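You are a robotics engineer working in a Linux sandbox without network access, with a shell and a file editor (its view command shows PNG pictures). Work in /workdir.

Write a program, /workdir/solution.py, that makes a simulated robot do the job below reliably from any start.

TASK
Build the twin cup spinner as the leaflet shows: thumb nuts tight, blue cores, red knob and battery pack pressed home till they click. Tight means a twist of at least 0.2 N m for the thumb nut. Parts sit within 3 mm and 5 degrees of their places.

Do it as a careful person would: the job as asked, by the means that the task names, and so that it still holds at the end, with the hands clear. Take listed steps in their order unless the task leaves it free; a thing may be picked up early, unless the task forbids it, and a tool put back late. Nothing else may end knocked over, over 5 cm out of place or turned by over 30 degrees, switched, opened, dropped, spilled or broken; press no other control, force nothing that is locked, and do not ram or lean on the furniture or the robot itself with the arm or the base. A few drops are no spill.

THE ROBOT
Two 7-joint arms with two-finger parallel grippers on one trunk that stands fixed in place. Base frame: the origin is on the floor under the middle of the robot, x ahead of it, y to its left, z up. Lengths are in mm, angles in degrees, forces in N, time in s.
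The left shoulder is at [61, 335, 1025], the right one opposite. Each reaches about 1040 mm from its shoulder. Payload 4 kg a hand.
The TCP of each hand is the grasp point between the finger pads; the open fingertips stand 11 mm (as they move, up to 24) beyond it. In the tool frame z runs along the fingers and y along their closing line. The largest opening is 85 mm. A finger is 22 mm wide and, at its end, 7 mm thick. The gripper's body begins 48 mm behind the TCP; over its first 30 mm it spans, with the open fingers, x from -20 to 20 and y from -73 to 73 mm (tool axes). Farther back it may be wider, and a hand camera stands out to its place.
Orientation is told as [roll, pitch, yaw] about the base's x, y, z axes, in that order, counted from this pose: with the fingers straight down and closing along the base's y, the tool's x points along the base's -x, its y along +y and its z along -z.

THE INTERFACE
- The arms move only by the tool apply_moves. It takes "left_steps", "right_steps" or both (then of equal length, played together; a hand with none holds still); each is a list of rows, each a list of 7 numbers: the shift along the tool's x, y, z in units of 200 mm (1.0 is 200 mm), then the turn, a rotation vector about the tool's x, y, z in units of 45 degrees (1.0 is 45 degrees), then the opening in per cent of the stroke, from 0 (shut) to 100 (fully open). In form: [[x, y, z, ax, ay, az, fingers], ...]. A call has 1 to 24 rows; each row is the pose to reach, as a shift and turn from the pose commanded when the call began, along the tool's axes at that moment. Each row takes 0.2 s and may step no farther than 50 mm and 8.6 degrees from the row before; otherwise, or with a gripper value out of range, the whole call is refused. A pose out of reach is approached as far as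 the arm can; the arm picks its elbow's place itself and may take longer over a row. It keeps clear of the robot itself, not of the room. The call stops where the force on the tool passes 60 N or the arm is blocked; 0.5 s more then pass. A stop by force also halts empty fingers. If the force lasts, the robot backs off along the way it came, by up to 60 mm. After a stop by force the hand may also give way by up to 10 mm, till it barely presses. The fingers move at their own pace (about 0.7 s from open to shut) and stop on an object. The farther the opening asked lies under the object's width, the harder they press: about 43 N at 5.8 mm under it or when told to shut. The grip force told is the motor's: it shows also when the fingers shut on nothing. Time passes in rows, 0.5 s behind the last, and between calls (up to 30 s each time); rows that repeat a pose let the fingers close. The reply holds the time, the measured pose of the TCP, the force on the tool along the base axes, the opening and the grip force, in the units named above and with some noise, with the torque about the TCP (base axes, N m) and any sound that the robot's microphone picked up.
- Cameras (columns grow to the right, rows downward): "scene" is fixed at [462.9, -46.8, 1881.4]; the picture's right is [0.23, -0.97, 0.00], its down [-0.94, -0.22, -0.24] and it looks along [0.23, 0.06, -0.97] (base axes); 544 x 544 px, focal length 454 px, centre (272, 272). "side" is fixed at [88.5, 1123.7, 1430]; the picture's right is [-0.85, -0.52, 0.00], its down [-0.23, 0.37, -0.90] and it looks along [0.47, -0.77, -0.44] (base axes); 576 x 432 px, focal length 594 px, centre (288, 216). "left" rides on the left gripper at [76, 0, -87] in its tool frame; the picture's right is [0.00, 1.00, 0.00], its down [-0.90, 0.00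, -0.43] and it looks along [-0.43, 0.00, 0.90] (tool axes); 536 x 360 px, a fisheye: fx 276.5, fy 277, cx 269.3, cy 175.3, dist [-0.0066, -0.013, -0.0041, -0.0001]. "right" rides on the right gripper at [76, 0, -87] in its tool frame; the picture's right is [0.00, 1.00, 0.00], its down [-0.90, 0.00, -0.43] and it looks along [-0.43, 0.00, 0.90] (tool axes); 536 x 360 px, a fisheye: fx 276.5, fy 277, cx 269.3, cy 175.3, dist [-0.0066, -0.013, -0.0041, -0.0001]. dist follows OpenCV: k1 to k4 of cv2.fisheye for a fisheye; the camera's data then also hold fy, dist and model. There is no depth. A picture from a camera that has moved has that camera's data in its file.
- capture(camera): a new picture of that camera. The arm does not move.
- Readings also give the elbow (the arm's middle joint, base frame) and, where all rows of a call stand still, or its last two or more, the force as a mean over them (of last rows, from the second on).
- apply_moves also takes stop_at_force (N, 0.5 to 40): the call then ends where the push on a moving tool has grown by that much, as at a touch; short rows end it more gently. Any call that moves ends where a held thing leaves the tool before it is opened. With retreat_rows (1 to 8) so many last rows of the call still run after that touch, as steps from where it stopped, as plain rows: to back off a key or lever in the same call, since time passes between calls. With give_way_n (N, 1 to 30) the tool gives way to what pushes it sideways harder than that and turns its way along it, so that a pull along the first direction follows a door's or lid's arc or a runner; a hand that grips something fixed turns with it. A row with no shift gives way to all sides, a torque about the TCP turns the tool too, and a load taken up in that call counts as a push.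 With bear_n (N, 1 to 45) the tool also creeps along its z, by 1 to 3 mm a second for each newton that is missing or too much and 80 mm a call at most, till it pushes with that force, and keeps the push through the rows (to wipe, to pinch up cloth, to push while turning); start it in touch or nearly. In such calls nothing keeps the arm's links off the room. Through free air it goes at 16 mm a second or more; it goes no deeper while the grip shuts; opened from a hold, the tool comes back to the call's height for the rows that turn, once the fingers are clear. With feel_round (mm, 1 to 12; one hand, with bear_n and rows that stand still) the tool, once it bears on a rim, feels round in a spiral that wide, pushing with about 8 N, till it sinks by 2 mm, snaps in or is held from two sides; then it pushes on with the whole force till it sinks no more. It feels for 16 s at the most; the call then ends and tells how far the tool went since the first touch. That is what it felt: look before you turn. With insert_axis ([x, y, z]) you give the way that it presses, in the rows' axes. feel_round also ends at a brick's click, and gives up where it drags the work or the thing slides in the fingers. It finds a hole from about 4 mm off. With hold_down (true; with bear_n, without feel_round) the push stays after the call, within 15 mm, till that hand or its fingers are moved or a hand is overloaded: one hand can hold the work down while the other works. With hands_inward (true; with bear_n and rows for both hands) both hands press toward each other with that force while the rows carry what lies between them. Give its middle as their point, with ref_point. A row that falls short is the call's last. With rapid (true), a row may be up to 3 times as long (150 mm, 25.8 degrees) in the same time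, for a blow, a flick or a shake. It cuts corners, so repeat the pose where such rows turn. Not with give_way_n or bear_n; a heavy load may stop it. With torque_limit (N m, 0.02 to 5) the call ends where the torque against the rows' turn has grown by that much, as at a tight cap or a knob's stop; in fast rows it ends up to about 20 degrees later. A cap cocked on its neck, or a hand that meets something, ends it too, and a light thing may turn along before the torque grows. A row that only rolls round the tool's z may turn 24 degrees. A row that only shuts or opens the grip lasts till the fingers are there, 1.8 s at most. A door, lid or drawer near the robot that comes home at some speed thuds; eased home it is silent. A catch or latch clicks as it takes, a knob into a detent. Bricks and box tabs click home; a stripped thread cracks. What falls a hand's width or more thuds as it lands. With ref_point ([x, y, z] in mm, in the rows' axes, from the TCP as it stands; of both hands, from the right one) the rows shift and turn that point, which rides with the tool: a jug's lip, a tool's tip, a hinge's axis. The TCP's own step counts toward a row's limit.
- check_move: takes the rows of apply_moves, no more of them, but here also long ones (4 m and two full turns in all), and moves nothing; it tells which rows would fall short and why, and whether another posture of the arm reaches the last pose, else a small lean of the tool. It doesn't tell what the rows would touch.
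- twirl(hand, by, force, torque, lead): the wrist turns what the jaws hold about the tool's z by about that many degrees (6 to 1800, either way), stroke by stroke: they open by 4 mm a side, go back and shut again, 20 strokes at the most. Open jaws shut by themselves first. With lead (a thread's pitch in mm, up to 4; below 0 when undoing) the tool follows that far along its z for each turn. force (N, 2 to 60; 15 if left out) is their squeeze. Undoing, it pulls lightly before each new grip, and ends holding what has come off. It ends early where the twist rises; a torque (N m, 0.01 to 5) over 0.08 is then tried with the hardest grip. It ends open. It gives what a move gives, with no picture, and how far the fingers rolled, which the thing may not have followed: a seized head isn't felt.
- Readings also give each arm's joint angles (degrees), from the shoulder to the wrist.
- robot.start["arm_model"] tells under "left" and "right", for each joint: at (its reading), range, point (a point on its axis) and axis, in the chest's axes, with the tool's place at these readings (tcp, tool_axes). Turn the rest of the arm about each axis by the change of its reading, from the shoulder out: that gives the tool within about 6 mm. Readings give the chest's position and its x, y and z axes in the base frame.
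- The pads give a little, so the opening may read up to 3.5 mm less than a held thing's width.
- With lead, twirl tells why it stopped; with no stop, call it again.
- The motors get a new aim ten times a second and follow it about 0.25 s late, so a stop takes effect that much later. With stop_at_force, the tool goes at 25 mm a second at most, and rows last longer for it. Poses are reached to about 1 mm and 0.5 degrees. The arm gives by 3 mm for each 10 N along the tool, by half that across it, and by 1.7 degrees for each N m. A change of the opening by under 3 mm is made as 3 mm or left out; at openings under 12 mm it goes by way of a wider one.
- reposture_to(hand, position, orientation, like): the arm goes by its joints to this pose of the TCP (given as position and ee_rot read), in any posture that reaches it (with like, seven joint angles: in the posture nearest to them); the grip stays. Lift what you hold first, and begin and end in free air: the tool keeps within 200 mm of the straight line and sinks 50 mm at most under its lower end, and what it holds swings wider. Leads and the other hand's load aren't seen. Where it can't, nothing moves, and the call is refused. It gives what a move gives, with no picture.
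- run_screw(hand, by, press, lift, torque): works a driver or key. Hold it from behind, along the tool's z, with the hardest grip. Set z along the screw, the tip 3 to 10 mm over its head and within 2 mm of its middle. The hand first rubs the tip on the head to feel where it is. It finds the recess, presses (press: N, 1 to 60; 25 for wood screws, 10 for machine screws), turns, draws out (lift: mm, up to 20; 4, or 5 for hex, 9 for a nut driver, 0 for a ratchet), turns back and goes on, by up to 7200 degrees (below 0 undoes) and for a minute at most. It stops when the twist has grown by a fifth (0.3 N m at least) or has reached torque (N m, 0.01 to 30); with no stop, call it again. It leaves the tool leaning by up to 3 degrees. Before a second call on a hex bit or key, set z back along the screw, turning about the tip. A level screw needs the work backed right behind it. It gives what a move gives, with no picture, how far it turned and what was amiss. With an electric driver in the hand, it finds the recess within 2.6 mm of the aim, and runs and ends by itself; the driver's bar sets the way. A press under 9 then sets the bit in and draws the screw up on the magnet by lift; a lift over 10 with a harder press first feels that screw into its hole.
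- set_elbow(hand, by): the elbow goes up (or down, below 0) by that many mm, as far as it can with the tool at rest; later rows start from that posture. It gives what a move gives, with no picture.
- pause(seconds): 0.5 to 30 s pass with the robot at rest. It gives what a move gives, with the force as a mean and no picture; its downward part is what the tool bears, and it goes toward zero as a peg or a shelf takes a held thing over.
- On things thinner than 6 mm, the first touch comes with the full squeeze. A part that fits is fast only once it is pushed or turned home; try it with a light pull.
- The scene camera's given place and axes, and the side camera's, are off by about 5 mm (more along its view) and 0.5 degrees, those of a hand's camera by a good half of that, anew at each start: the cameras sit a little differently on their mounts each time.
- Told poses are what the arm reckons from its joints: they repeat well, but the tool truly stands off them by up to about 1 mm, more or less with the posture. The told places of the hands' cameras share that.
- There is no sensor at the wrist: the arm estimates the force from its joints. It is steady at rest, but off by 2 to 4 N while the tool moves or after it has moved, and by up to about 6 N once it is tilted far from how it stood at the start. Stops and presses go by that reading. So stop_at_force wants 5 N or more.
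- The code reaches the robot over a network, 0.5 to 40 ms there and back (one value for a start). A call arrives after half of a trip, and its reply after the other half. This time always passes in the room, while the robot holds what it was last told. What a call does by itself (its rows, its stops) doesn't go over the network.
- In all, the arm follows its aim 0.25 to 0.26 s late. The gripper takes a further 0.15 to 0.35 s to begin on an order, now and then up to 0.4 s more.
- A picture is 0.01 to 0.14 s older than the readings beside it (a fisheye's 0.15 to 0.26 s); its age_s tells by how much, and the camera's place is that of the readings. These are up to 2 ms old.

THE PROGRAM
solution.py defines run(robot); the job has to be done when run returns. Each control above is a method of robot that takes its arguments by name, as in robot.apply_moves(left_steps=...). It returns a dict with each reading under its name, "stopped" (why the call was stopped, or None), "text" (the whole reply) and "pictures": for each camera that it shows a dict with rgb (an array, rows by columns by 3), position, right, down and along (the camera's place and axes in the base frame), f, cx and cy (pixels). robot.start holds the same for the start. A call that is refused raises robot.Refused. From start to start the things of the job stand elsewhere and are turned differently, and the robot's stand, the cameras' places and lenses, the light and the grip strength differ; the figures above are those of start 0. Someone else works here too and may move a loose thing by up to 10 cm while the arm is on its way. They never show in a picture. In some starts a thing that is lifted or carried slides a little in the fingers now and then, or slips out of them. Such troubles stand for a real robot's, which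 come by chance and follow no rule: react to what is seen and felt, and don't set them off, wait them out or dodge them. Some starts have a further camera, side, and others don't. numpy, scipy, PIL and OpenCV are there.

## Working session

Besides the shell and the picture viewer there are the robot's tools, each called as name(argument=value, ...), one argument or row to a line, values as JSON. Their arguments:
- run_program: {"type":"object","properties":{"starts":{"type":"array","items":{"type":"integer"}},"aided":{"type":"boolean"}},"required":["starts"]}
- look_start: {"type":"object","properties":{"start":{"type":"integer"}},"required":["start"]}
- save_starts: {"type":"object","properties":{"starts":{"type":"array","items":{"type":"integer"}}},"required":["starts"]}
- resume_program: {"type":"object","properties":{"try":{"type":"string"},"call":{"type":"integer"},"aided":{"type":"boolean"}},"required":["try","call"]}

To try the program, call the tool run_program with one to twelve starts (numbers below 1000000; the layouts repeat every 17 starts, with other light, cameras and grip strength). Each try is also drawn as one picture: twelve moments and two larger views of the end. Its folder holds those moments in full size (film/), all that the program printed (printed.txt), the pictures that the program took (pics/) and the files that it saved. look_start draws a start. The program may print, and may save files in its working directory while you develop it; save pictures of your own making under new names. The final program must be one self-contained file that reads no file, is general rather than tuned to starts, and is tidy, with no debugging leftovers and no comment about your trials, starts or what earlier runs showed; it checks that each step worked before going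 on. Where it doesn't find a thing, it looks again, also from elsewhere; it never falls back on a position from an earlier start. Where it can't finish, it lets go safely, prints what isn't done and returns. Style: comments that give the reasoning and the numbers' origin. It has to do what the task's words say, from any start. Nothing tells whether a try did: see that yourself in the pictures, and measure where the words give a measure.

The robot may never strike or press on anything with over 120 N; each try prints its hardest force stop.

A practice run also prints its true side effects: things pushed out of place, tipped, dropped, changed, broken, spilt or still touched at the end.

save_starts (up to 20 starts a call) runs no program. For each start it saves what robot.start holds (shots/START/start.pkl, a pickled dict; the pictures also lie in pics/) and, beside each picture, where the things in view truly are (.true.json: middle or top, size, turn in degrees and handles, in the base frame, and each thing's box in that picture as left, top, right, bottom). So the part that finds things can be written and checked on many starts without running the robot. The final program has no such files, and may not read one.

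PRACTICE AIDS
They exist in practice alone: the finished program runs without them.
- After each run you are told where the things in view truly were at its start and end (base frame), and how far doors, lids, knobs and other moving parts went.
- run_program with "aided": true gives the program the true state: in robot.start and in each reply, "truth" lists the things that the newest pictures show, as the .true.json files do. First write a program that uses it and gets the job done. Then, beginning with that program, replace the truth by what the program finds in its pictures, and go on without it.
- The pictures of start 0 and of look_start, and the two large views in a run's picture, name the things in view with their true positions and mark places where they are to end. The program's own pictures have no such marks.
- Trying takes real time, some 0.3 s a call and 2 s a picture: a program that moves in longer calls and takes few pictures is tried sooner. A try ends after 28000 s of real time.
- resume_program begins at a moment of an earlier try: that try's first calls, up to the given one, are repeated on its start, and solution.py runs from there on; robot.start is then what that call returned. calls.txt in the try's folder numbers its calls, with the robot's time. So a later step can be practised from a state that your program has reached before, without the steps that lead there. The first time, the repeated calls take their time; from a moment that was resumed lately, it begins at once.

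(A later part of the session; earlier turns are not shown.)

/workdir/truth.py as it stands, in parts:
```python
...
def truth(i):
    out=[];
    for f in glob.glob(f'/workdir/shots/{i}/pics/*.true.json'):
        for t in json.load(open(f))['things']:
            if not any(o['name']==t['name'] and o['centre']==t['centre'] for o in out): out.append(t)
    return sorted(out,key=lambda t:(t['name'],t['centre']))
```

View /workdir/v/a.png

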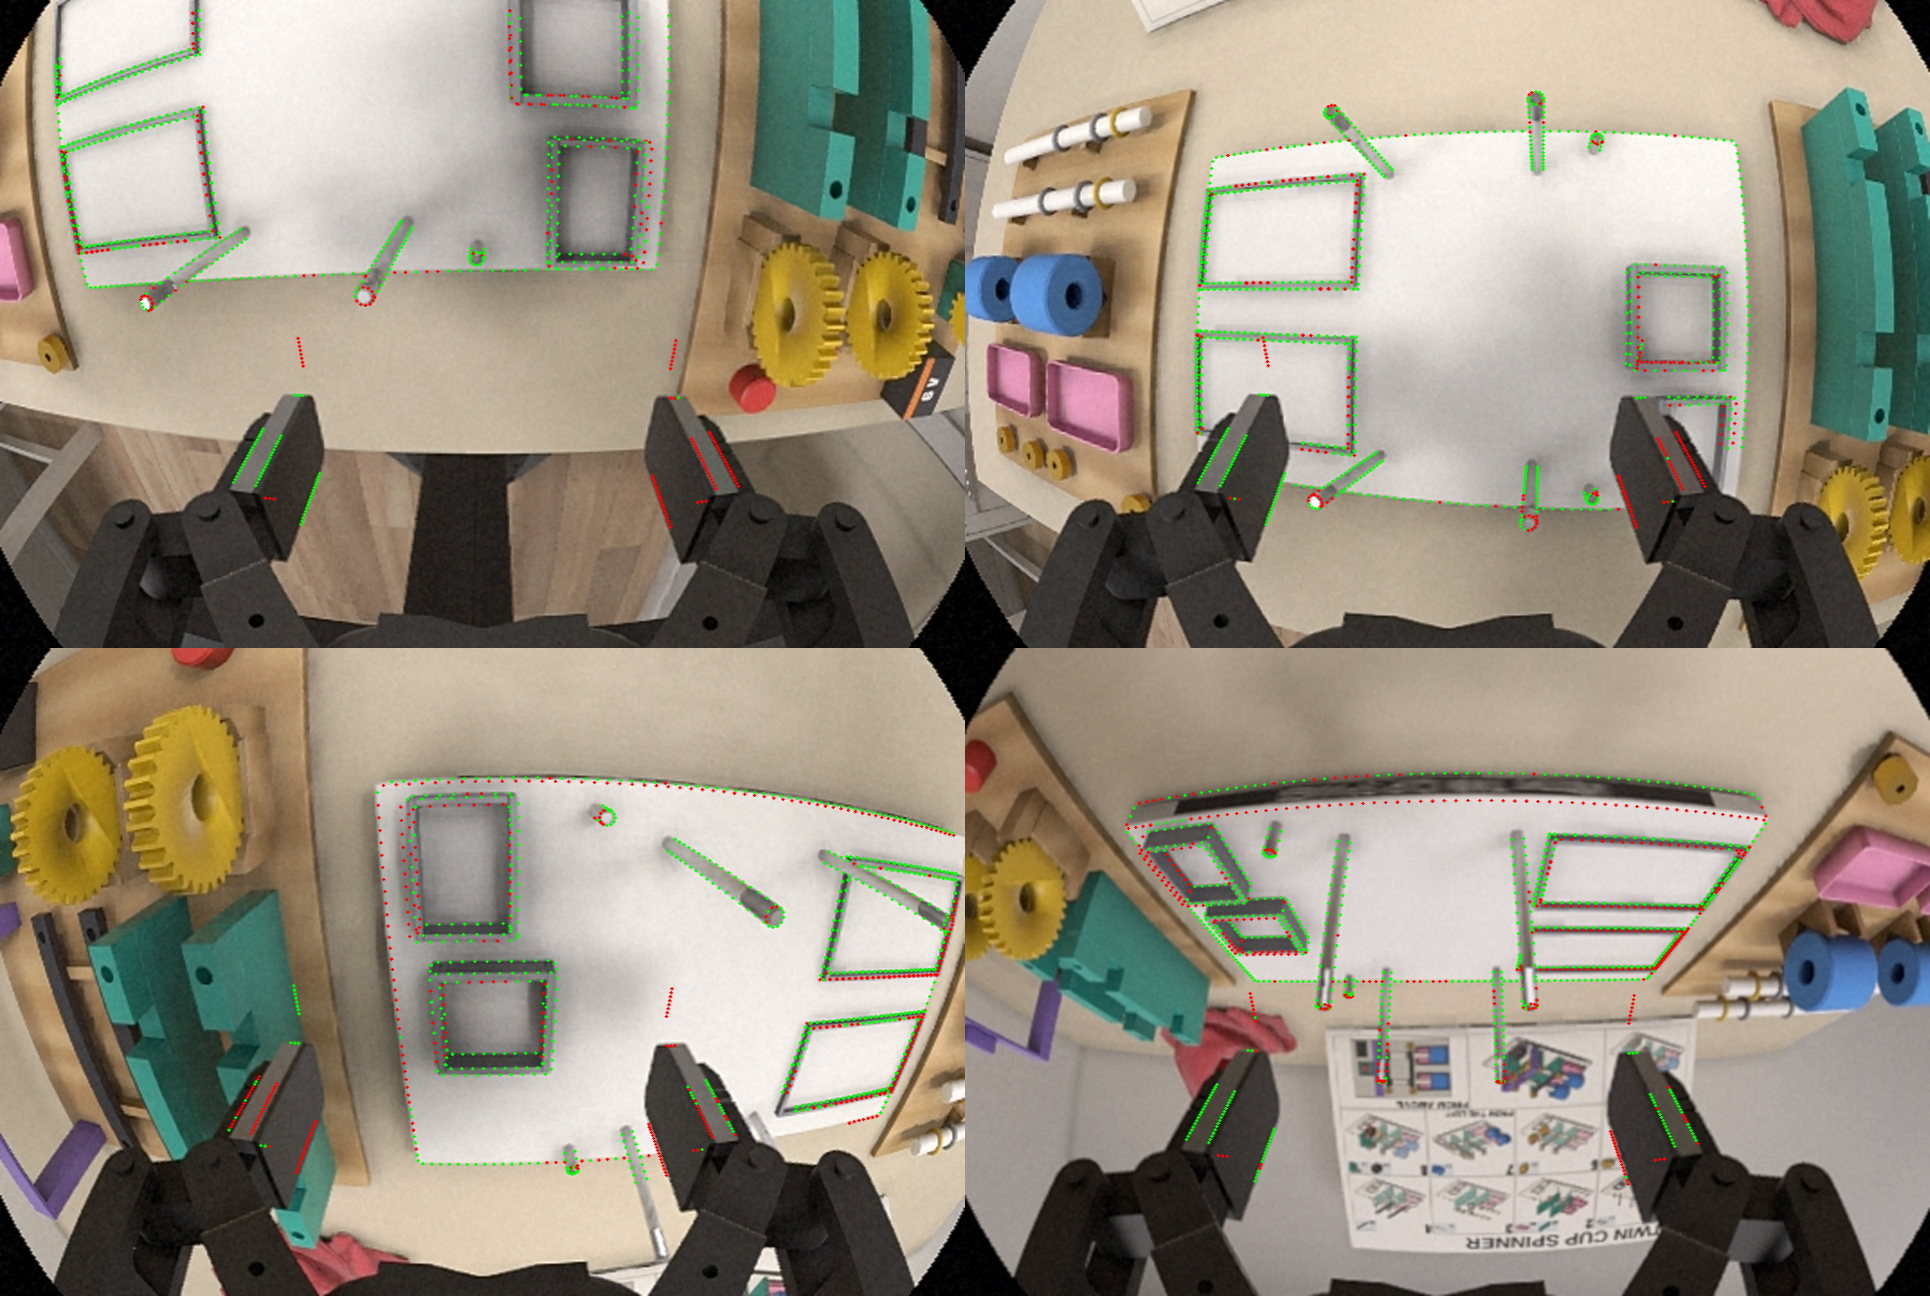

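```bash
cd /workdir && ls && cat src/a_geometry.py
```

```text
crop.py
dims.py
dump.py
e6
ex
geo.py
lib0.py
lib1.py
m1.pkl
m1.py
pics
rect.py
runs
sheet.py
shots
solution.py
src
start0
truth.py
v
import itertools

import cv2
import numpy as np
from scipy.spatial.transform import Rotation

X, Y, Z = np.eye(3)


# ---------------------------------------------------------------- geometry
# Millimetres and degrees throughout; a pose is a 4 x 4 matrix.

def turn(vector):
    return Rotation.from_rotvec(np.asarray(vector, float), degrees=True).as_matrix()


def turn_vector(matrix):
    return Rotation.from_matrix(matrix[:3, :3]).as_rotvec(degrees=True)


def pose(place=(0, 0, 0), axes=None, yaw=0.0):
    out = np.eye(4)
    out[:3, :3] = turn(Z * yaw) if axes is None else axes
    out[:3, 3] = place
    return out


def inverse(frame):
    return pose(-frame[:3, :3].T @ frame[:3, 3], frame[:3, :3].T)


def carry(frame, points):
    return np.asarray(points, float) @ frame[:3, :3].T + frame[:3, 3]


def shifted(frame, by):
    return pose(frame[:3, 3] + by, frame[:3, :3])


def unit(vectors):
    vectors = np.asarray(vectors, float)
    return vectors / np.maximum(np.linalg.norm(vectors, axis=-1, keepdims=True), 1e-9)


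def length(vector):
    return float(np.linalg.norm(vector))


def bearing(vector):
    return float(np.degrees(np.arctan2(vector[1], vector[0])))


def angle_between(a, b):
    return float(np.degrees(np.arccos(np.clip(unit(a) @ unit(b), -1, 1))))


def wrapped(angle):
    return (angle + 180.0) % 360.0 - 180.0


def spread(low, high, step):
    return np.linspace(low, high, int(np.ceil((high - low) / step - 1e-6)) + 1)


class Shape:
    """A rigid thing in its own axes: boxes and rods that fill it, and the edges that a picture shows.

    An edge sample is a point, its tangent, a radius and an outward direction. With a radius the
    sample lies on the axis of a round surface, whose outline depends on the viewpoint.
    """

    def __init__(self, step=3.0):
        self.step = step
        self.boxes, self.rods = [], []
        self.edges = np.zeros((0, 10))
        self._skin = None

    def _add(self, points, tangents, radius=0.0, outward=(0, 0, 0)):
        rows = np.zeros((len(points), 10))
        rows[:, :3], rows[:, 3:6], rows[:, 6], rows[:, 7:] = points, tangents, radius, outward
        self.edges = np.vstack([self.edges, rows])

    def line(self, start, end, radius=0.0, outward=(0, 0, 0)):
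        start, end = np.array(start, float), np.array(end, float)
        count = max(1, int(length(end - start) / self.step + 0.37))
        share = (np.arange(count)[:, None] + 0.5) / count
        self._add(start + (end - start) * share, unit(end - start), radius, outward)

    def ring(self, axis, centre, radius):
        count = max(12, int(2 * np.pi * radius / self.step))
        angle = np.arange(count)[:, None] * 2 * np.pi / count
        a, b = np.eye(3)[(axis + 1) % 3], np.eye(3)[(axis + 2) % 3]
        self._add(np.add(centre, radius * (np.cos(angle) * a + np.sin(angle) * b)),
                  np.cos(angle) * b - np.sin(angle) * a)

    def prism(self, corners, depth):
        """The edges of a flat outline drawn out along the vector depth."""
        corners = np.array(corners, float)
        for a, b in zip(corners, np.roll(corners, 1, axis=0)):
            self.line(a, b)
            self.line(a + depth, b + depth)
            self.line(a, a + depth)

    def box(self, low, high, edges=True, rounding=0.0):
        low, high = np.minimum(low, high), np.maximum(low, high)
        centre, half = (low + high) / 2, (high - low) / 2
        self.boxes.append((centre, half, rounding))
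        for axis, a, b in itertools.product(range(3), (-1, 1), (-1, 1)) if edges else ():
            corner = np.roll([0, a, b], axis)
            middle = centre + corner * (half - rounding)
            along = np.eye(3)[axis] * (half[axis] - rounding)
            self.line(middle - along, middle + along, rounding, unit(corner))

    def rod(self, axis, start, span, radius, edges=True, rims=(0, 1)):
        start = np.array(start, float)
        along = np.eye(3)[axis] * span
        self.rods.append((axis, start + along / 2, radius, abs(span) / 2))
        if edges:
            self.line(start, start + along, radius)
            for end in rims:
                self.ring(axis, start + along * end, radius)

    def fence(self, centre, inner, wall, height, edges=True):
        """Four walls that stand on centre round an opening with the half sides inner."""
        centre = np.array(centre, float)
        outer = np.add(inner, wall)
        for side in (-1, 1):
            self.box(centre + [side * inner[0], -outer[1], 0], centre + [side * outer[0], outer[1], height], False)
            self.box(centre + [-outer[0], side * inner[1], 0], centre + [outer[0], side * outer[1], height], False)
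        for a, b in (inner, outer) if edges else ():
            self.prism(centre + [[a, b, 0], [-a, b, 0], [-a, -b, 0], [a, -b, 0]], Z * height)

    def bounds(self):
        spans = [(c, h) for c, h, _ in self.boxes]
        spans += [(c, np.where(np.arange(3) == axis, h, r)) for axis, c, r, h in self.rods]
        return np.min([c - h for c, h in spans], axis=0), np.max([c + h for c, h in spans], axis=0)

    def hulls(self):
        """The corner points of each solid."""
        signs = np.array(list(itertools.product((-1, 1), repeat=3)))
        out = [c + h * signs for c, h, _ in self.boxes]
        angle = np.arange(16) * np.pi / 8
        for axis, c, r, h in self.rods:
            rim = [np.stack([np.full(16, end), r * np.cos(angle), r * np.sin(angle)], 1) for end in (-h, h)]
            out.append(c + np.roll(np.vstack(rim), axis, axis=1))
        return out

    def skin(self):
        """Points all over the surface, closer together on small solids."""
        if self._skin is None:
            points = []
            for c, h, _ in self.boxes:
                step = np.clip(np.sort(h)[1] / 2, 4, 14)
                grid = np.stack(np.meshgrid(*[spread(-e, e, step) for e in h]), -1).reshape(-1, 3)
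                points.append(c + grid[(np.abs(grid) > h - 1e-6).any(axis=1)])
            for axis, c, r, h in self.rods:
                step = np.clip(r / 2, 4, 14)
                along, angle = np.meshgrid(spread(-h, h, step), spread(0, 2 * np.pi, min(step / r, 0.8)))
                grid = np.stack([along, r * np.cos(angle), r * np.sin(angle)], -1).reshape(-1, 3)
                points.append(c + np.roll(np.vstack([grid, [[h, 0, 0], [-h, 0, 0]]]), axis, axis=1))
            self._skin = np.vstack(points)
        return self._skin

    def distance(self, points):
        """Signed distance of each point from the shape."""
        best = np.full(len(points), np.inf)
        beyond = [np.abs(points - c) - h for c, h, _ in self.boxes]
        for axis, c, r, h in self.rods:
            q = np.roll(points - c, -axis, axis=1)
            beyond.append(np.stack([np.abs(q[:, 0]) - h, np.hypot(q[:, 1], q[:, 2]) - r], 1))
        for q in beyond:
            outside = np.maximum(q, 0)
            best = np.minimum(best, np.sqrt((outside * outside).sum(1)) + np.minimum(q.max(1), 0))
        return best

    def hides(self, eye, points, grow):
        """Which points the shape, grown by that much, covers from the eye."""
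        ray = points - eye
        ray = np.where(np.abs(ray) < 1e-9, 1e-9, ray)
        hidden = np.zeros(len(points), bool)
        for c, h, rounding in self.boxes:
            h = np.maximum(h + grow - 0.3 * rounding, 0.1)
            a, b = (c - h - eye) / ray, (c + h - eye) / ray
            hidden |= np.maximum(np.minimum(a, b).max(1), 0) < np.minimum(np.maximum(a, b).min(1), 1)
        for axis, c, r, h in self.rods:
            o, d = np.roll(eye - c, -axis), np.roll(ray, -axis, axis=1)
            a, b = (-h - grow - o[0]) / d[:, 0], (h + grow - o[0]) / d[:, 0]
            square = d[:, 1] ** 2 + d[:, 2] ** 2
            middle = -(d[:, 1:] @ o[1:]) / square
            half = np.sqrt(np.maximum(middle ** 2 - (o[1:] @ o[1:] - (r + grow) ** 2) / square, 0))
            hidden |= (np.maximum.reduce([np.minimum(a, b), middle - half, 0 * a])
                       < np.minimum.reduce([np.maximum(a, b), middle + half, 0 * a + 1]))
        return hidden


class Body:
    """A shape at a pose in the robot's base frame."""

    def __init__(self, kind, shape, frame):
        self.kind, self.shape, self.frame = kind, shape, np.array(frame, float)
        low, high = shape.bounds()
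        self.middle, self.radius = (low + high) / 2, length(high - low) / 2
        self.low, self.high = low, high

    @property
    def place(self):
        return self.frame[:3, 3]

    @property
    def centre(self):
        return carry(self.frame, self.middle)

    def at(self, frame):
        return Body(self.kind, self.shape, frame)

    def gap(self, points, most=30.0):
        """The least distance to the points, told exactly up to most."""
        local = carry(inverse(self.frame), points)
        local = local[((local > self.low - most) & (local < self.high + most)).all(1)]
        return min(most, self.shape.distance(local).min()) if len(local) else most
```

```bash
cd /workdir && cat src/c_vision.py && cat dims.py && cat m1.py && cat lib1.py
```

```text
# ---------------------------------------------------------------- pictures and edge fitting

class View:
    """One picture, its camera's pose and lens, and the hand that blocks part of it."""

    def __init__(self, picture, mount=np.eye(4), hand=None):
        axes = Rotation.from_matrix(np.array([picture["right"], picture["down"], picture["along"]]).T)
        self.told = pose(picture["position"], axes.as_matrix())
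        self.frame = self.told @ mount
        self.hand = hand
        self.focal = np.array([picture["f"], picture.get("fy", picture["f"])])
        self.middle = np.array([picture["cx"], picture["cy"]]) - 0.5
        self.bend = picture["dist"] if picture.get("model") == "fisheye" else None
        self.rgb = cv2.GaussianBlur(np.asarray(picture["rgb"], np.float32), (0, 0), 0.5)
        self.size = np.array(self.rgb.shape[1::-1])
        red, green, blue = np.moveaxis(self.rgb, 2, 0)
        # Shadows change brightness and hardly hue, so hue counts for more in an edge's strength.
        self.channels = np.stack([(red + green + blue) / 3, red - green, (red + green) / 2 - blue], -1)

    @property
    def place(self):
        return self.frame[:3, 3]

    def _bent(self, angle):
        return 1 + sum(k * angle ** (2 * n + 2) for n, k in enumerate(self.bend))

    def project(self, points):
        local = (np.asarray(points, float) - self.place) @ self.frame[:3, :3]
        if self.bend is None:
            scale = 1 / np.maximum(local[..., 2], 1.0)
        else:
            radius = np.maximum(np.hypot(local[..., 0], local[..., 1]), 1e-9)
            angle = np.minimum(np.arctan2(radius, local[..., 2]), 1.5)
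            scale = angle * self._bent(angle) / radius
        return self.middle + self.focal * local[..., :2] * scale[..., None]

    def rays(self, pixels):
        flat = (np.asarray(pixels, float) - self.middle) / self.focal
        if self.bend is not None:
            angle = radius = np.maximum(np.linalg.norm(flat, axis=-1, keepdims=True), 1e-9)
            for _ in range(6):
                angle = radius / self._bent(angle)
            flat = flat * np.tan(np.minimum(angle, 1.5)) / radius
        return unit(np.concatenate([flat, np.ones_like(flat[..., :1])], -1)) @ self.frame[:3, :3].T

    def on_level(self, pixels, height):
        rays = self.rays(pixels)
        return self.place + rays * (height - self.place[2]) / np.minimum(rays[..., 2:], -0.05)

    def inside(self, pixels, border=5):
        good = ((pixels > border) & (pixels < self.size - border)).all(-1)
        if self.bend is not None:
            # The fisheye's picture ends in a black ring, about 1.03 focal lengths from its middle.
            good &= np.linalg.norm((pixels - self.middle) / self.focal, axis=-1) < 1.0
        return good

    def read(self, image, pixels):
        pixels = np.asarray(pixels, np.float32)
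        return cv2.remap(image, pixels[..., 0], pixels[..., 1], cv2.INTER_LINEAR, borderMode=cv2.BORDER_REPLICATE)

    def slope(self, points, normals):
        """Pixels along each normal for each mm that its point moves."""
        here = self.project(points)
        return np.stack([((self.project(points + 0.05 * e) - here) * normals).sum(1) / 0.05 for e in (X, Y, Z)], 1)

    def covered(self, points, bodies, grow=0.3):
        hidden = np.zeros(len(points), bool)
        rays = unit(points - self.place)
        for body in bodies:
            toward = body.centre - self.place
            near = np.linalg.norm(np.cross(rays, toward), axis=1) < body.radius + 2
            if near.any():
                back = inverse(body.frame)
                hidden[near] |= body.shape.hides(carry(back, self.place), carry(back, points[near]), grow)
        return hidden


class Outline:
    """The edge samples of a body that a view shows, with the strength of the picture's edges across each."""

    PITCH = 0.5

    def __init__(self, view, body, others, reach):
        self.view, self.body = view, body
        eye = carry(inverse(body.frame), view.place)
        edges = body.shape.edges
        sharp, curved = edges[edges[:, 6] == 0], edges[edges[:, 6] > 0]
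        points, tangents = [sharp[:, :3]], [sharp[:, 3:6]]
        toward = eye - curved[:, :3]
        toward -= curved[:, 3:6] * (toward * curved[:, 3:6]).sum(1, keepdims=True)
        lean = np.minimum(curved[:, 6:7] / np.maximum(np.linalg.norm(toward, axis=1, keepdims=True), 1e-6), 1)
        for side in (-1, 1):
            out = side * unit(np.cross(curved[:, 3:6], toward)) * np.sqrt(1 - lean ** 2) + unit(toward) * lean
            keep = (lean[:, 0] < 0.5) & (~curved[:, 7:].any(1) | ((out * curved[:, 7:]).sum(1) > 0.69))
            points.append((curved[:, :3] + out * curved[:, 6:7])[keep])
            tangents.append(curved[keep, 3:6])
        points, tangents = np.vstack(points), np.vstack(tangents)
        keep = ~body.shape.hides(eye, points, -0.25)
        self.expected = int(keep.sum())
        world = carry(body.frame, points)
        pixels = view.project(world)
        along = view.project(carry(body.frame, points + tangents * 0.2)) - pixels
        keep &= view.inside(pixels) & (np.abs((unit(points - eye) * tangents).sum(1)) < 0.97)
        blockers = [b for b in others if b is not body]
        keep[keep] = ~view.covered(world[keep] + unit(view.place - world[keep]) * 2.5, blockers)
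        if view.hand is not None and body.kind != "fingers":
            keep[keep] = ~view.covered(world[keep], [view.hand], 1.0)
        self.points, self.pixels, along = points[keep], pixels[keep], unit(along[keep])
        self.normals = along[:, ::-1] * [1, -1]
        self.offsets = np.arange(-reach - 1, reach + 1.01, self.PITCH)
        self.strength = np.zeros((len(self.points), len(self.offsets)))
        if len(self.points):
            steps = np.arange(-reach - 1.5, reach + 1.51, self.PITCH)[None, :, None] * self.normals[:, None]
            profile = sum(view.read(view.channels, self.pixels[:, None] + steps + k * along[:, None])
                          for k in (-1, 0, 1)) / 3
            light = 25 + profile[..., 0].mean(1, keepdims=True)
            self.strength = np.linalg.norm(profile[:, 2:] - profile[:, :-2], axis=2) / light

    def world(self):
        return carry(self.body.frame, self.points)

    def rate(self, frame):
        """Pixels across each edge for a shift (mm) and turn (degrees) of the body in that frame's axes."""
        world = self.world()
        slope = self.view.slope(world, self.normals)
        spin = np.cross(world - frame[:3, 3], slope) * np.pi / 180
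        return np.hstack([slope @ frame[:3, :3], spin @ frame[:3, :3]])

    def match(self, reach):
        """Picks each sample's nearest strong edge: its offset in pixels and a weight from 0 to 1."""
        s = self.strength
        peak = np.zeros_like(s, bool)
        peak[:, 1:-1] = (s[:, 1:-1] >= s[:, :-2]) & (s[:, 1:-1] > s[:, 2:])
        worth = peak * s / (s + 0.15) * np.exp(-0.5 * (self.offsets / (0.8 * reach)) ** 2)
        rows, best = np.arange(len(s)), np.clip(worth.argmax(1), 1, s.shape[1] - 2)
        before, top, after = s[rows, best - 1], s[rows, best], s[rows, best + 1]
        fine = np.clip(0.5 * (before - after) / np.minimum(before - 2 * top + after, -1e-9), -1, 1)
        return self.offsets[best] + fine * self.PITCH, peak[rows, best] * top ** 2 / (top ** 2 + 0.04 ** 2)

    def support(self):
        """The share of the samples that lie on an edge of the picture."""
        offset, weight = self.match(1.5)
        return float((weight * np.exp(-0.5 * (offset / 0.9) ** 2)).sum() / (len(offset) + 3))


def twisted(frame, about, twist):
    """The frame after a shift and turn that are given in the axes of the frame about."""
    return about @ pose(twist[:3], turn(twist[3:])) @ inverse(about) @ frame


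class Freedom:
    """Lets bodies or views move together: each in the axes of a frame, by about sigma (3 x mm, 3 x degrees)."""

    def __init__(self, sigma, things, frames):
        self.sigma = np.maximum(np.array(sigma, float), 1e-4)
        self.members = list(zip(things, [np.array(frame) for frame in frames]))
        self.total = np.zeros(6)
        self.doubt = self.sigma

    def apply(self, twist):
        self.total = self.total + twist
        for thing, frame in self.members:
            thing.frame = twisted(thing.frame, frame, twist)

    def rate(self, outline):
        out = np.zeros((len(outline.points), 6))
        for thing, frame in self.members:
            if thing is outline.body or thing is outline.view:
                out += outline.rate(frame) * (1 if thing is outline.body else -1)
        return out


def search(pairs, freedom, spans, others):
    """Tries a grid of twists, spans wide to each side, and applies the one that meets most edges."""
    outlines = [o for o in (Outline(view, body, others, 22) for view, body in pairs) if len(o.points)]
    if not outlines:
        return
    rate = np.vstack([freedom.rate(o) for o in outlines])
    strength = np.vstack([o.strength for o in outlines])
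    pick = np.linspace(0, len(rate) - 1, min(len(rate), 260)).astype(int)
    rate, strength = rate[pick], strength[pick].astype(np.float32)
    strength = cv2.GaussianBlur(strength / (strength + 0.12), (7, 1), 1.2)
    strength[:, [0, -1]] = np.median(strength)
    # The grid's steps move the outline by about 1.3 pixels each.
    speed = np.sqrt((rate ** 2).mean(0))
    steps = [np.linspace(-s, s, 2 * min(int(s * v / 0.9) + (s > 0), 12) + 1) for s, v in zip(spans, speed)]
    grid = np.stack(np.meshgrid(*steps), -1).reshape(-1, 6)
    cell = np.clip(np.rint(grid @ rate.T / Outline.PITCH).astype(int) + strength.shape[1] // 2, 0,
                   strength.shape[1] - 1)
    score = strength[np.arange(len(rate)), cell].mean(1)
    score -= 0.01 * ((grid / np.maximum(spans, 1e-6)) ** 2).sum(1)
    freedom.apply(grid[score.argmax()])


def fit(pairs, freedoms, others, reaches=(3, 2, 1.5)):
    """Moves the freedoms till the bodies' edges lie on those of the pictures (robust Gauss-Newton)."""
    prior = np.concatenate([f.sigma for f in freedoms]) ** -2.0
    for reach in reaches:
        outlines = [o for o in (Outline(view, body, others, reach) for view, body in pairs) if len(o.points)]
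        if not outlines:
            return
        rate = np.vstack([np.hstack([f.rate(o) for f in freedoms]) for o in outlines])
        offset, weight = np.hstack([o.match(reach) for o in outlines])
        total, step = np.concatenate([f.total for f in freedoms]), np.zeros(len(prior))
        for scale in (0.6, 0.45, 0.3, 0.3, 0.3):
            # Neighbouring samples err together, so each counts as if it were good to a pixel only.
            share = weight / (1 + ((offset - rate @ step) / (scale * reach)) ** 2) ** 2
            normal = rate.T @ (rate * share[:, None]) + np.diag(prior)
            step = np.linalg.solve(normal, rate.T @ (share * offset) - prior * total)
        doubts = np.sqrt(np.diag(np.linalg.inv(normal)))
        for n, freedom in enumerate(freedoms):
            freedom.apply(step[6 * n:6 * n + 6])
            freedom.doubt = doubts[6 * n:6 * n + 6]
# offline: parametric shapes for measuring
exec(open('/workdir/src/a_geometry.py').read());exec(open('/workdir/src/c_vision.py').read())
import pickle,glob
np.set_printoptions(precision=2,suppress=True,linewidth=200)
D=dict(top=15,su0=-35,su1=45,sv=75,sr=2.6,sh=85.5,pu=76,pv=88,pr=2.5,ph=16,fu=-105.5,fv=46,fa=51.5,fb=29.5,fw=2.8,fh=3,mu=119,ma=21.7,mw=4,mh=12,bu=131,bv=-66,ba=17.5,bb=25,bw=3,bh=12,
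 tip=11,tx=8.5,ft=7,fl=37.5,fx=11,fi=0,fe=0.7,fxb=11)
def base(d):
    s=Shape(5);s.box([-160,-100,-d['top']],[160,100,0])
    for v in (-1,1):
        for u in (d['su0'],d['su1']): s.rod(2,[u,v*d['sv'],0],d['sh'],d['sr'],rims=(1,))
        s.rod(2,[d['pu'],v*d['pv'],0],d['ph'],d['pr'],rims=(1,))
        s.fence([d['fu'],v*d['fv'],0],(d['fa'],d['fb']),d['fw'],d['fh'])
    s.fence([d['mu'],0,0],(d['ma'],d['ma']),d['mw'],d['mh'])
    s.fence([d['bu'],d['bv'],0],(d['ba'],d['bb']),d['bw'],d['bh'])
    return s
def tipz(w): return 11+np.sqrt(57.5**2-(w/2-5.7)**2)-44
def fingers(d,w=85.1):
    s=Shape(1.5);t=tipz(w)-11+d['tip'];h=w/2+d['fi']
    s.box([0,0,-60],[1,1,-59],False)
    for k in (-1,1):
        s.line([-d['fxb'],k*h,t-6],[-d['fxb'],k*h,t-33])
        s.line([-6,k*h,t],[6,k*h,t])
        s.line([d['tx'],k*(h+1.5),t-.5],[d['tx'],k*(h+6),t-.5])
        s.line([d['fx'],k*(h+d['fe']),t-8],[d['fx'],k*(h+d['fe']),t-35])
        s.line([d['fx'],k*(h+d['ft']),t-5],[d['fx'],k*(h+d['ft']),t-35])
        s.line([d['fx'],k*(h+1.5),t-d['fl']],[d['fx'],k*(h+6),t-d['fl']])
    return s
def hand(w):
    s=Shape();t=tipz(w);h=w/2
    for k in (-1,1):
        s.box([-11,k*h,t-38],[11,k*(h+7.5),t],False)
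        s.box([-8,k*(h+7),t-38],[8,k*(h+14),t-11],False)
        s.box([-19.5,k*(h+1),t-62],[19.5,k*(h+15),t-38],False)
        s.box([-14,k*h,t-62],[14,k*(h+32),t-43],False)
        s.box([-19.5,k*min(h,12),-80],[19.5,k*min(h+50,73),t-55],False)
    s.box([-30,-38,-150],[30,38,-62],False)
    return s
def load(f):
    c,p,R,*w=pickle.load(open(glob.glob(f+'*.pkl')[0],'rb'));w=w[0] if w else 85.1
    v=View(c,hand=Body('hand',hand(w),pose(p,R)));v.w=w;v.raw=c['rgb'];return v
def draw(view,bodies,others=None,s=3,box=None,gam=0.8):
    im=(255*(np.clip(view.rgb if not hasattr(view,'raw') else view.raw,0,255)[:,:,::-1]/255.)**gam).astype(np.uint8)
    im=cv2.resize(im,None,fx=s,fy=s,interpolation=cv2.INTER_CUBIC)
    for b in bodies:
        o=Outline(view,b,bodies if others is None else others,2)
        if not len(o.points): continue
        off,w=o.match(1.5)
        for p,f,q in zip(o.pixels,off,w):
            cv2.circle(im,tuple(int(x) for x in (p+.5)*s*4),4,(0,255,0) if abs(f)<.6 and q>.4 else (0,0,255),-1,cv2.LINE_AA,2)
    if box is not None: im=im[max(0,int(box[1]*s)):int(box[3]*s),max(0,int(box[0]*s)):int(box[2]*s)]
    return im
def tile(ims,cols,dst):
    h=max(i.shape[0] for i in ims);w=max(i.shape[1] for i in ims)
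    ims=[np.pad(i,((0,h-i.shape[0]),(0,w-i.shape[1]),(0,0))) for i in ims]
    while len(ims)%cols: ims.append(ims[0]*0)
    cv2.imwrite(dst,np.vstack([np.hstack(ims[i:i+cols]) for i in range(0,len(ims),cols)]))
def fitdims(pairs,freedoms,makers,d,keys,others=(),reaches=(3,2,2,1.5,1.5),sig=3.):
    # makers: body -> function(d) giving its shape
    prior=np.concatenate([f.sigma for f in freedoms]+[np.full(len(keys),sig)])**-2.
    for reach in reaches:
        rows=[];os_=[]
        var={}
        for view,body in pairs:
            o=Outline(view,body,others,reach)
            if not len(o.points): continue
            mk=makers[body];e0=body.shape.edges
            if mk not in var: var[mk]=[mk({**d,k:d[k]+1e-3}).edges for k in keys]
            # nearest source sample for each outline point
            dd=np.abs(np.linalg.norm(o.points[:,None]-e0[None,:,:3],axis=2)-e0[None,:,6])+1e3*(e0[None,:,6]>0)*np.abs(((o.points[:,None]-e0[None,:,:3])*e0[None,:,3:6]).sum(2));idx=dd.argmin(1)
            out=unit(o.points-e0[idx,:3])*(e0[idx,6:7]>0)
            sl=view.slope(o.world(),o.normals)@body.frame[:3,:3]
            J=np.stack([(((e[idx,:3]-e0[idx,:3])+out*(e[idx,6:7]-e0[idx,6:7]))*sl).sum(1)/1e-3 if e.shape==e0.shape else 0*sl[:,0] for e in var[mk]],1)
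            rows.append(np.hstack([f.rate(o) for f in freedoms]+[J]));os_.append(o)
        rate=np.vstack(rows);offset,weight=np.hstack([o.match(reach) for o in os_])
        total=np.concatenate([f.total for f in freedoms]+[np.zeros(len(keys))]);step=np.zeros(len(prior))
        for scale in (.6,.45,.3,.3,.3):
            share=weight/(1+((offset-rate@step)/(scale*reach))**2)**2
            N=rate.T@(rate*share[:,None])+np.diag(prior);step=np.linalg.solve(N,rate.T@(share*offset)-prior*total)
        for n,f in enumerate(freedoms): f.apply(step[6*n:6*n+6])
        for k,x in zip(keys,step[6*len(freedoms):]): d[k]+=x
        cache={}
        for b,mk in makers.items():
            if mk not in cache: cache[mk]=mk(d)
            b.shape=cache[mk]
    sd=np.sqrt(np.diag(np.linalg.inv(N)))[6*len(freedoms):]
    print(' '.join(f'{k}={d[k]:.2f}({s:.2f})' for k,s in zip(keys,sd)))
    print('support',np.array([o.support() for o in os_]))
from dims import *
d=dict(D)
groups={'r':[f'runs/006_start0/{i:02d}' for i in (1,2,3,5,6,12,13,14)]+[f'runs/005_start0/{i:02d}' for i in (1,2,3)]+['runs/007_start0/07','runs/007_start0/08'],
 'l':[f'runs/006_start0/{i:02d}' for i in (15,16,17,19,20,26,27,28)]+[f'runs/005_start0/{i:02d}' for i in (20,21,22)]+['runs/007_start0/03','runs/007_start0/04']}
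B0=pose([718,40,755],yaw=-89);pairs=[];fr=[];makers={};allb=[];mounts={};V={}
for h,fs in groups.items():
    vs=[load(f) for f in fs];V[h]=vs;bs=[Body('base',base(d),B0) for v in vs];allb+=bs
    fb=[Body('fingers',fingers(d),v.hand.frame) for v in vs]
    m=Freedom([3,3,3,.5,.5,.5],vs,[v.frame for v in vs]);mounts[h]=m
    search(list(zip(vs,fb))[:8],m,[5,5,5,0,0,0],[]);print(m.total)
    fr.append(m)
    for v,b,f in zip(vs,bs,fb):
        own=Freedom([.7,.7,.7,.1,.1,.1],[b],[v.hand.frame]);fr.append(own)
        search([(v,b)],own,[4,4,4,0,0,0],[])
        pairs+=[(v,b),(v,f)];makers[b]=base;makers[f]=fingers
shared=Freedom([5,5,5,.01,.01,2],allb,[B0]*len(allb));fr.append(shared)
fitdims(pairs,fr,makers,d,list(D),reaches=(4,3,3,2,2,2,1.5,1.5,1.5))
for f in fr: print(f.total)
pickle.dump((d,{h:inverse(V[h][0].told)@V[h][0].frame for h in V}),open('m1.pkl','wb'))
tile([draw(pairs[i][0],[pairs[i][1],pairs[i+1][1]],[],1.8) for i in (0,10,18,46)],2,'v/a.png')
import numpy as np, cv2, pickle, time
from scipy.spatial.transform import Rotation as Rot
np.set_printoptions(precision=2,suppress=True,linewidth=200)
R0=np.diag([-1.,1.,-1.])
def rot(v): return Rot.from_rotvec(v,degrees=True).as_matrix()
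def rpy(r,p,y): return Rot.from_euler('xyz',[r,p,y],degrees=True).as_matrix()@R0
def tool(roll,tilt=0,az=0):
    # camera at azimuth roll; fingers lean by tilt toward azimuth az
    a=np.radians(az)
    return rot(np.array([np.sin(a),-np.cos(a),0])*tilt)@rot([0,0,roll])@np.diag([1.,-1,-1])
def split(R):
    z=R[:,2];ax=np.cross([0,0,-1],z);s=np.linalg.norm(ax);t=ax/max(s,1e-9)*np.degrees(np.arctan2(s,-z[2]))
    x=rot(-t)@R[:,0];return t,np.degrees(np.arctan2(x[1],x[0]))
class Arm:
    def __init__(s,robot,name):
        s.r=robot;s.n=name;s.read(robot.start);s.g=100;s.sg=1 if name=='left' else -1;s.S=np.array([61,335*s.sg,1025.])
    def read(s,o):
        s.o=o;s.p=np.array(o[s.n+'_position'],float);s.R=rpy(*o[s.n+'_ee_rot']);s.F=np.array(o[s.n+'_wrist_force']);s.w=o[s.n+'_gripper_width'];s.q=o[s.n+'_joint angles']
    def unwrap(s,p,roll):
        az=np.degrees(np.arctan2(*(p-s.S)[1::-1]));return az+(roll-az+180)%360-180
    def go(s,p=None,R=None,g=None,step=45,ast=7.5,hold=0,**kw):
        p=s.p if p is None else np.array(p,float);R=s.R if R is None else R;g=s.g if g is None else g
        t0,r0=split(s.R);t1,r1=split(R);r0=s.unwrap(s.p,r0);r1=s.unwrap(p,r1)
        n=max(1,int(np.ceil(max(np.linalg.norm(p-s.p)/step,(np.linalg.norm(t1-t0)+abs(r1-r0))/ast))))
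        way=[(s.p+(p-s.p)*k/n,rot(t0+(t1-t0)*k/n)@tool(r0+(r1-r0)*k/n)) for k in range(1,n+1)]
        way+=way[-1:]*hold
        while way:
            rows=[[*map(float,s.R.T@(a-s.p)/200),*map(float,Rot.from_matrix(s.R.T@b).as_rotvec(degrees=True)/45),g] for a,b in way[:20]];way=way[20:]
            o=s.r.apply_moves(**{s.n+'_steps':rows},**kw);s.read(o);s.g=g
            if o['stopped']: print('stopped',o['stopped']);break
        return o
CP=np.array([76.,0,-87]);CA=np.array([-0.43,0,0.903])
def cam_pose(R,target,dist): return np.array(target)-R@CA*dist-R@CP
```

```bash
cd /workdir && ls runs/006_start0/*.pkl runs/005_start0/*.pkl | xargs -n1 basename | tr '\n' ' ' && ls start0/pics v | head -80 && cat truth.py && python3 -c "
from truth import *
import json
t=truth(0)
for x in (t.values() if isinstance(t,dict) else t): print(x)
"
```

```text
01_base.pkl 02_basem.pkl 03_basem.pkl 04_basem.pkl 05_base.pkl 06_block.pkl 07_block.pkl 08_bar.pkl 09_guard.pkl 10_guard.pkl 11_gear.pkl 12_gear.pkl 13_gear.pkl 14_motor.pkl 15_motor.pkl 16_motor.pkl 17_knob.pkl 18_knob.pkl 19_bat.pkl 20_base.pkl 21_basep.pkl 22_base.pkl 23_pan.pkl 24_nut.pkl 25_nut.pkl 26_core.pkl 27_core.pkl 28_core.pkl 29_arbor.pkl 30_arbor.pkl 31_arbor.pkl 01_cal.pkl 02_cal.pkl 03_cal.pkl 04_cal.pkl 05_cal.pkl 06_cal.pkl 07_g100.pkl 08_g70.pkl 09_g40.pkl 10_g15.pkl 11_g0.pkl 12_base.pkl 13_base.pkl 14_base.pkl 15_cal.pkl 16_cal.pkl 17_cal.pkl 18_cal.pkl 19_cal.pkl 20_cal.pkl 21_g100.pkl 22_g70.pkl 23_g40.pkl 24_g15.pkl 25_g0.pkl 26_base.pkl 27_base.pkl 28_base.pkl 29_block.pkl 30_blockside.pkl 31_guard.pkl 32_guardside.pkl 33_motor.pkl 34_motorside.pkl 35_gearside.pkl 36_arbor.pkl 37_core.pkl 38_pan.pkl 39_nut.pkl 40_hand.pkl 41_hand.pkl start0/pics:
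000_left.json
000_left.png
000_right.json
000_right.png
000_scene.json
000_scene.png
000_side.json
000_side.png

v:
a.png
b.png
c.png
import json,glob
def truth(i):
    out=[];
    for f in glob.glob(f'/workdir/shots/{i}/pics/*.true.json'):
        for t in json.load(open(f))['things']:
            if not any(o['name']==t['name'] and o['centre']==t['centre'] for o in out): out.append(t)
    return sorted(out,key=lambda t:(t['name'],t['centre']))
{'name': 'bearing block', 'centre': [752.0, -227.0, 778.0], 'size': [14.0, 176.0, 61.0], 'yaw': -90.0, 'tilt': 0, 'foot_top_z': [748.0, 808.0], 'box': [314, 172, 374, 206]}
{'name': 'bearing block', 'centre': [752.0, -177.0, 778.0], 'size': [14.0, 176.0, 61.0], 'yaw': -90.0, 'tilt': 0, 'foot_top_z': [748.0, 808.0], 'box': [305, 178, 366, 214]}
{'name': 'blue cup core', 'centre': [721.0, 317.0, 792.0], 'size': [56.0, 56.0, 60.0], 'yaw': 112.0, 'tilt': 90, 'foot_top_z': [764.0, 820.0], 'box': [216, 260, 253, 296]}
{'name': 'blue cup core', 'centre': [725.0, 437.0, 792.0], 'size': [56.0, 56.0, 60.0], 'yaw': 114.0, 'tilt': 90, 'foot_top_z': [764.0, 820.0], 'box': [173, 287, 215, 327]}
{'name': 'clamp bar', 'centre': [752.0, -324.0, 762.0], 'size': [14.0, 176.0, 8.0], 'yaw': -90.0, 'tilt': 0, 'foot_top_z': [758.0, 766.0], 'box': [330, 175, 381, 189]}
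{'name': 'clamp bar', 'centre': [752.0, -277.0, 762.0], 'size': [14.0, 176.0, 8.0], 'yaw': -90.0, 'tilt': 0, 'foot_top_z': [758.0, 766.0]}
{'name': 'gear guard', 'centre': [754.0, -382.0, 801.0], 'size': [26.0, 192.0, 106.0], 'yaw': -90.0, 'tilt': 0, 'foot_top_z': [748.0, 854.0], 'box': [336, 145, 399, 183]}
{'name': 'pink drip pan', 'centre': [641.0, 314.0, 757.0], 'size': [100.0, 56.0, 18.0], 'yaw': -92.0, 'tilt': 0, 'foot_top_z': [748.0, 766.0], 'box': [243, 285, 292, 323]}
{'name': 'pink drip pan', 'centre': [645.0, 444.0, 757.0], 'size': [100.0, 56.0, 18.0], 'yaw': -92.0, 'tilt': 0, 'foot_top_z': [748.0, 766.0], 'box': [198, 317, 254, 361]}
{'name': 'spinner base', 'centre': [718.0, 40.0, 790.0], 'size': [320.0, 200.0, 101.0], 'yaw': -89.0, 'tilt': 0, 'foot_top_z': [740.0, 840.0], 'box': [232, 193, 370, 286]}
{'name': 'spinner motor', 'centre': [617.0, -361.0, 791.0], 'size': [74.0, 42.0, 86.0], 'yaw': -90.0, 'tilt': 0, 'foot_top_z': [748.0, 834.0], 'box': [398, 162, 421, 194]}
{'name': 'thumb nut', 'centre': [581.0, 471.0, 755.0], 'size': [26.0, 26.0, 14.0], 'yaw': -92.0, 'tilt': 0, 'foot_top_z': [748.0, 762.0], 'box': [239, 351, 255, 366]}
{'name': 'white arbor', 'centre': [798.0, 374.0, 771.0], 'size': [24.0, 24.0, 223.0], 'yaw': -111.0, 'tilt': 90, 'foot_top_z': [759.0, 783.0], 'box': [143, 262, 224, 320]}
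{'name': 'white arbor', 'centre': [853.0, 372.0, 771.0], 'size': [24.0, 24.0, 223.0], 'yaw': -111.0, 'tilt': 90, 'foot_top_z': [759.0, 783.0], 'box': [123, 255, 205, 310]}
{'name': 'yellow gear', 'centre': [617.0, -249.0, 796.0], 'size': [62.0, 62.0, 24.0], 'yaw': 92.0, 'tilt': 90, 'foot_top_z': [765.0, 827.0], 'box': [380, 180, 404, 203]}
{'name': 'yellow gear', 'centre': [617.0, -184.0, 796.0], 'size': [62.0, 62.0, 24.0], 'yaw': 92.0, 'tilt': 90, 'foot_top_z': [765.0, 827.0], 'box': [370, 188, 394, 212]}
```

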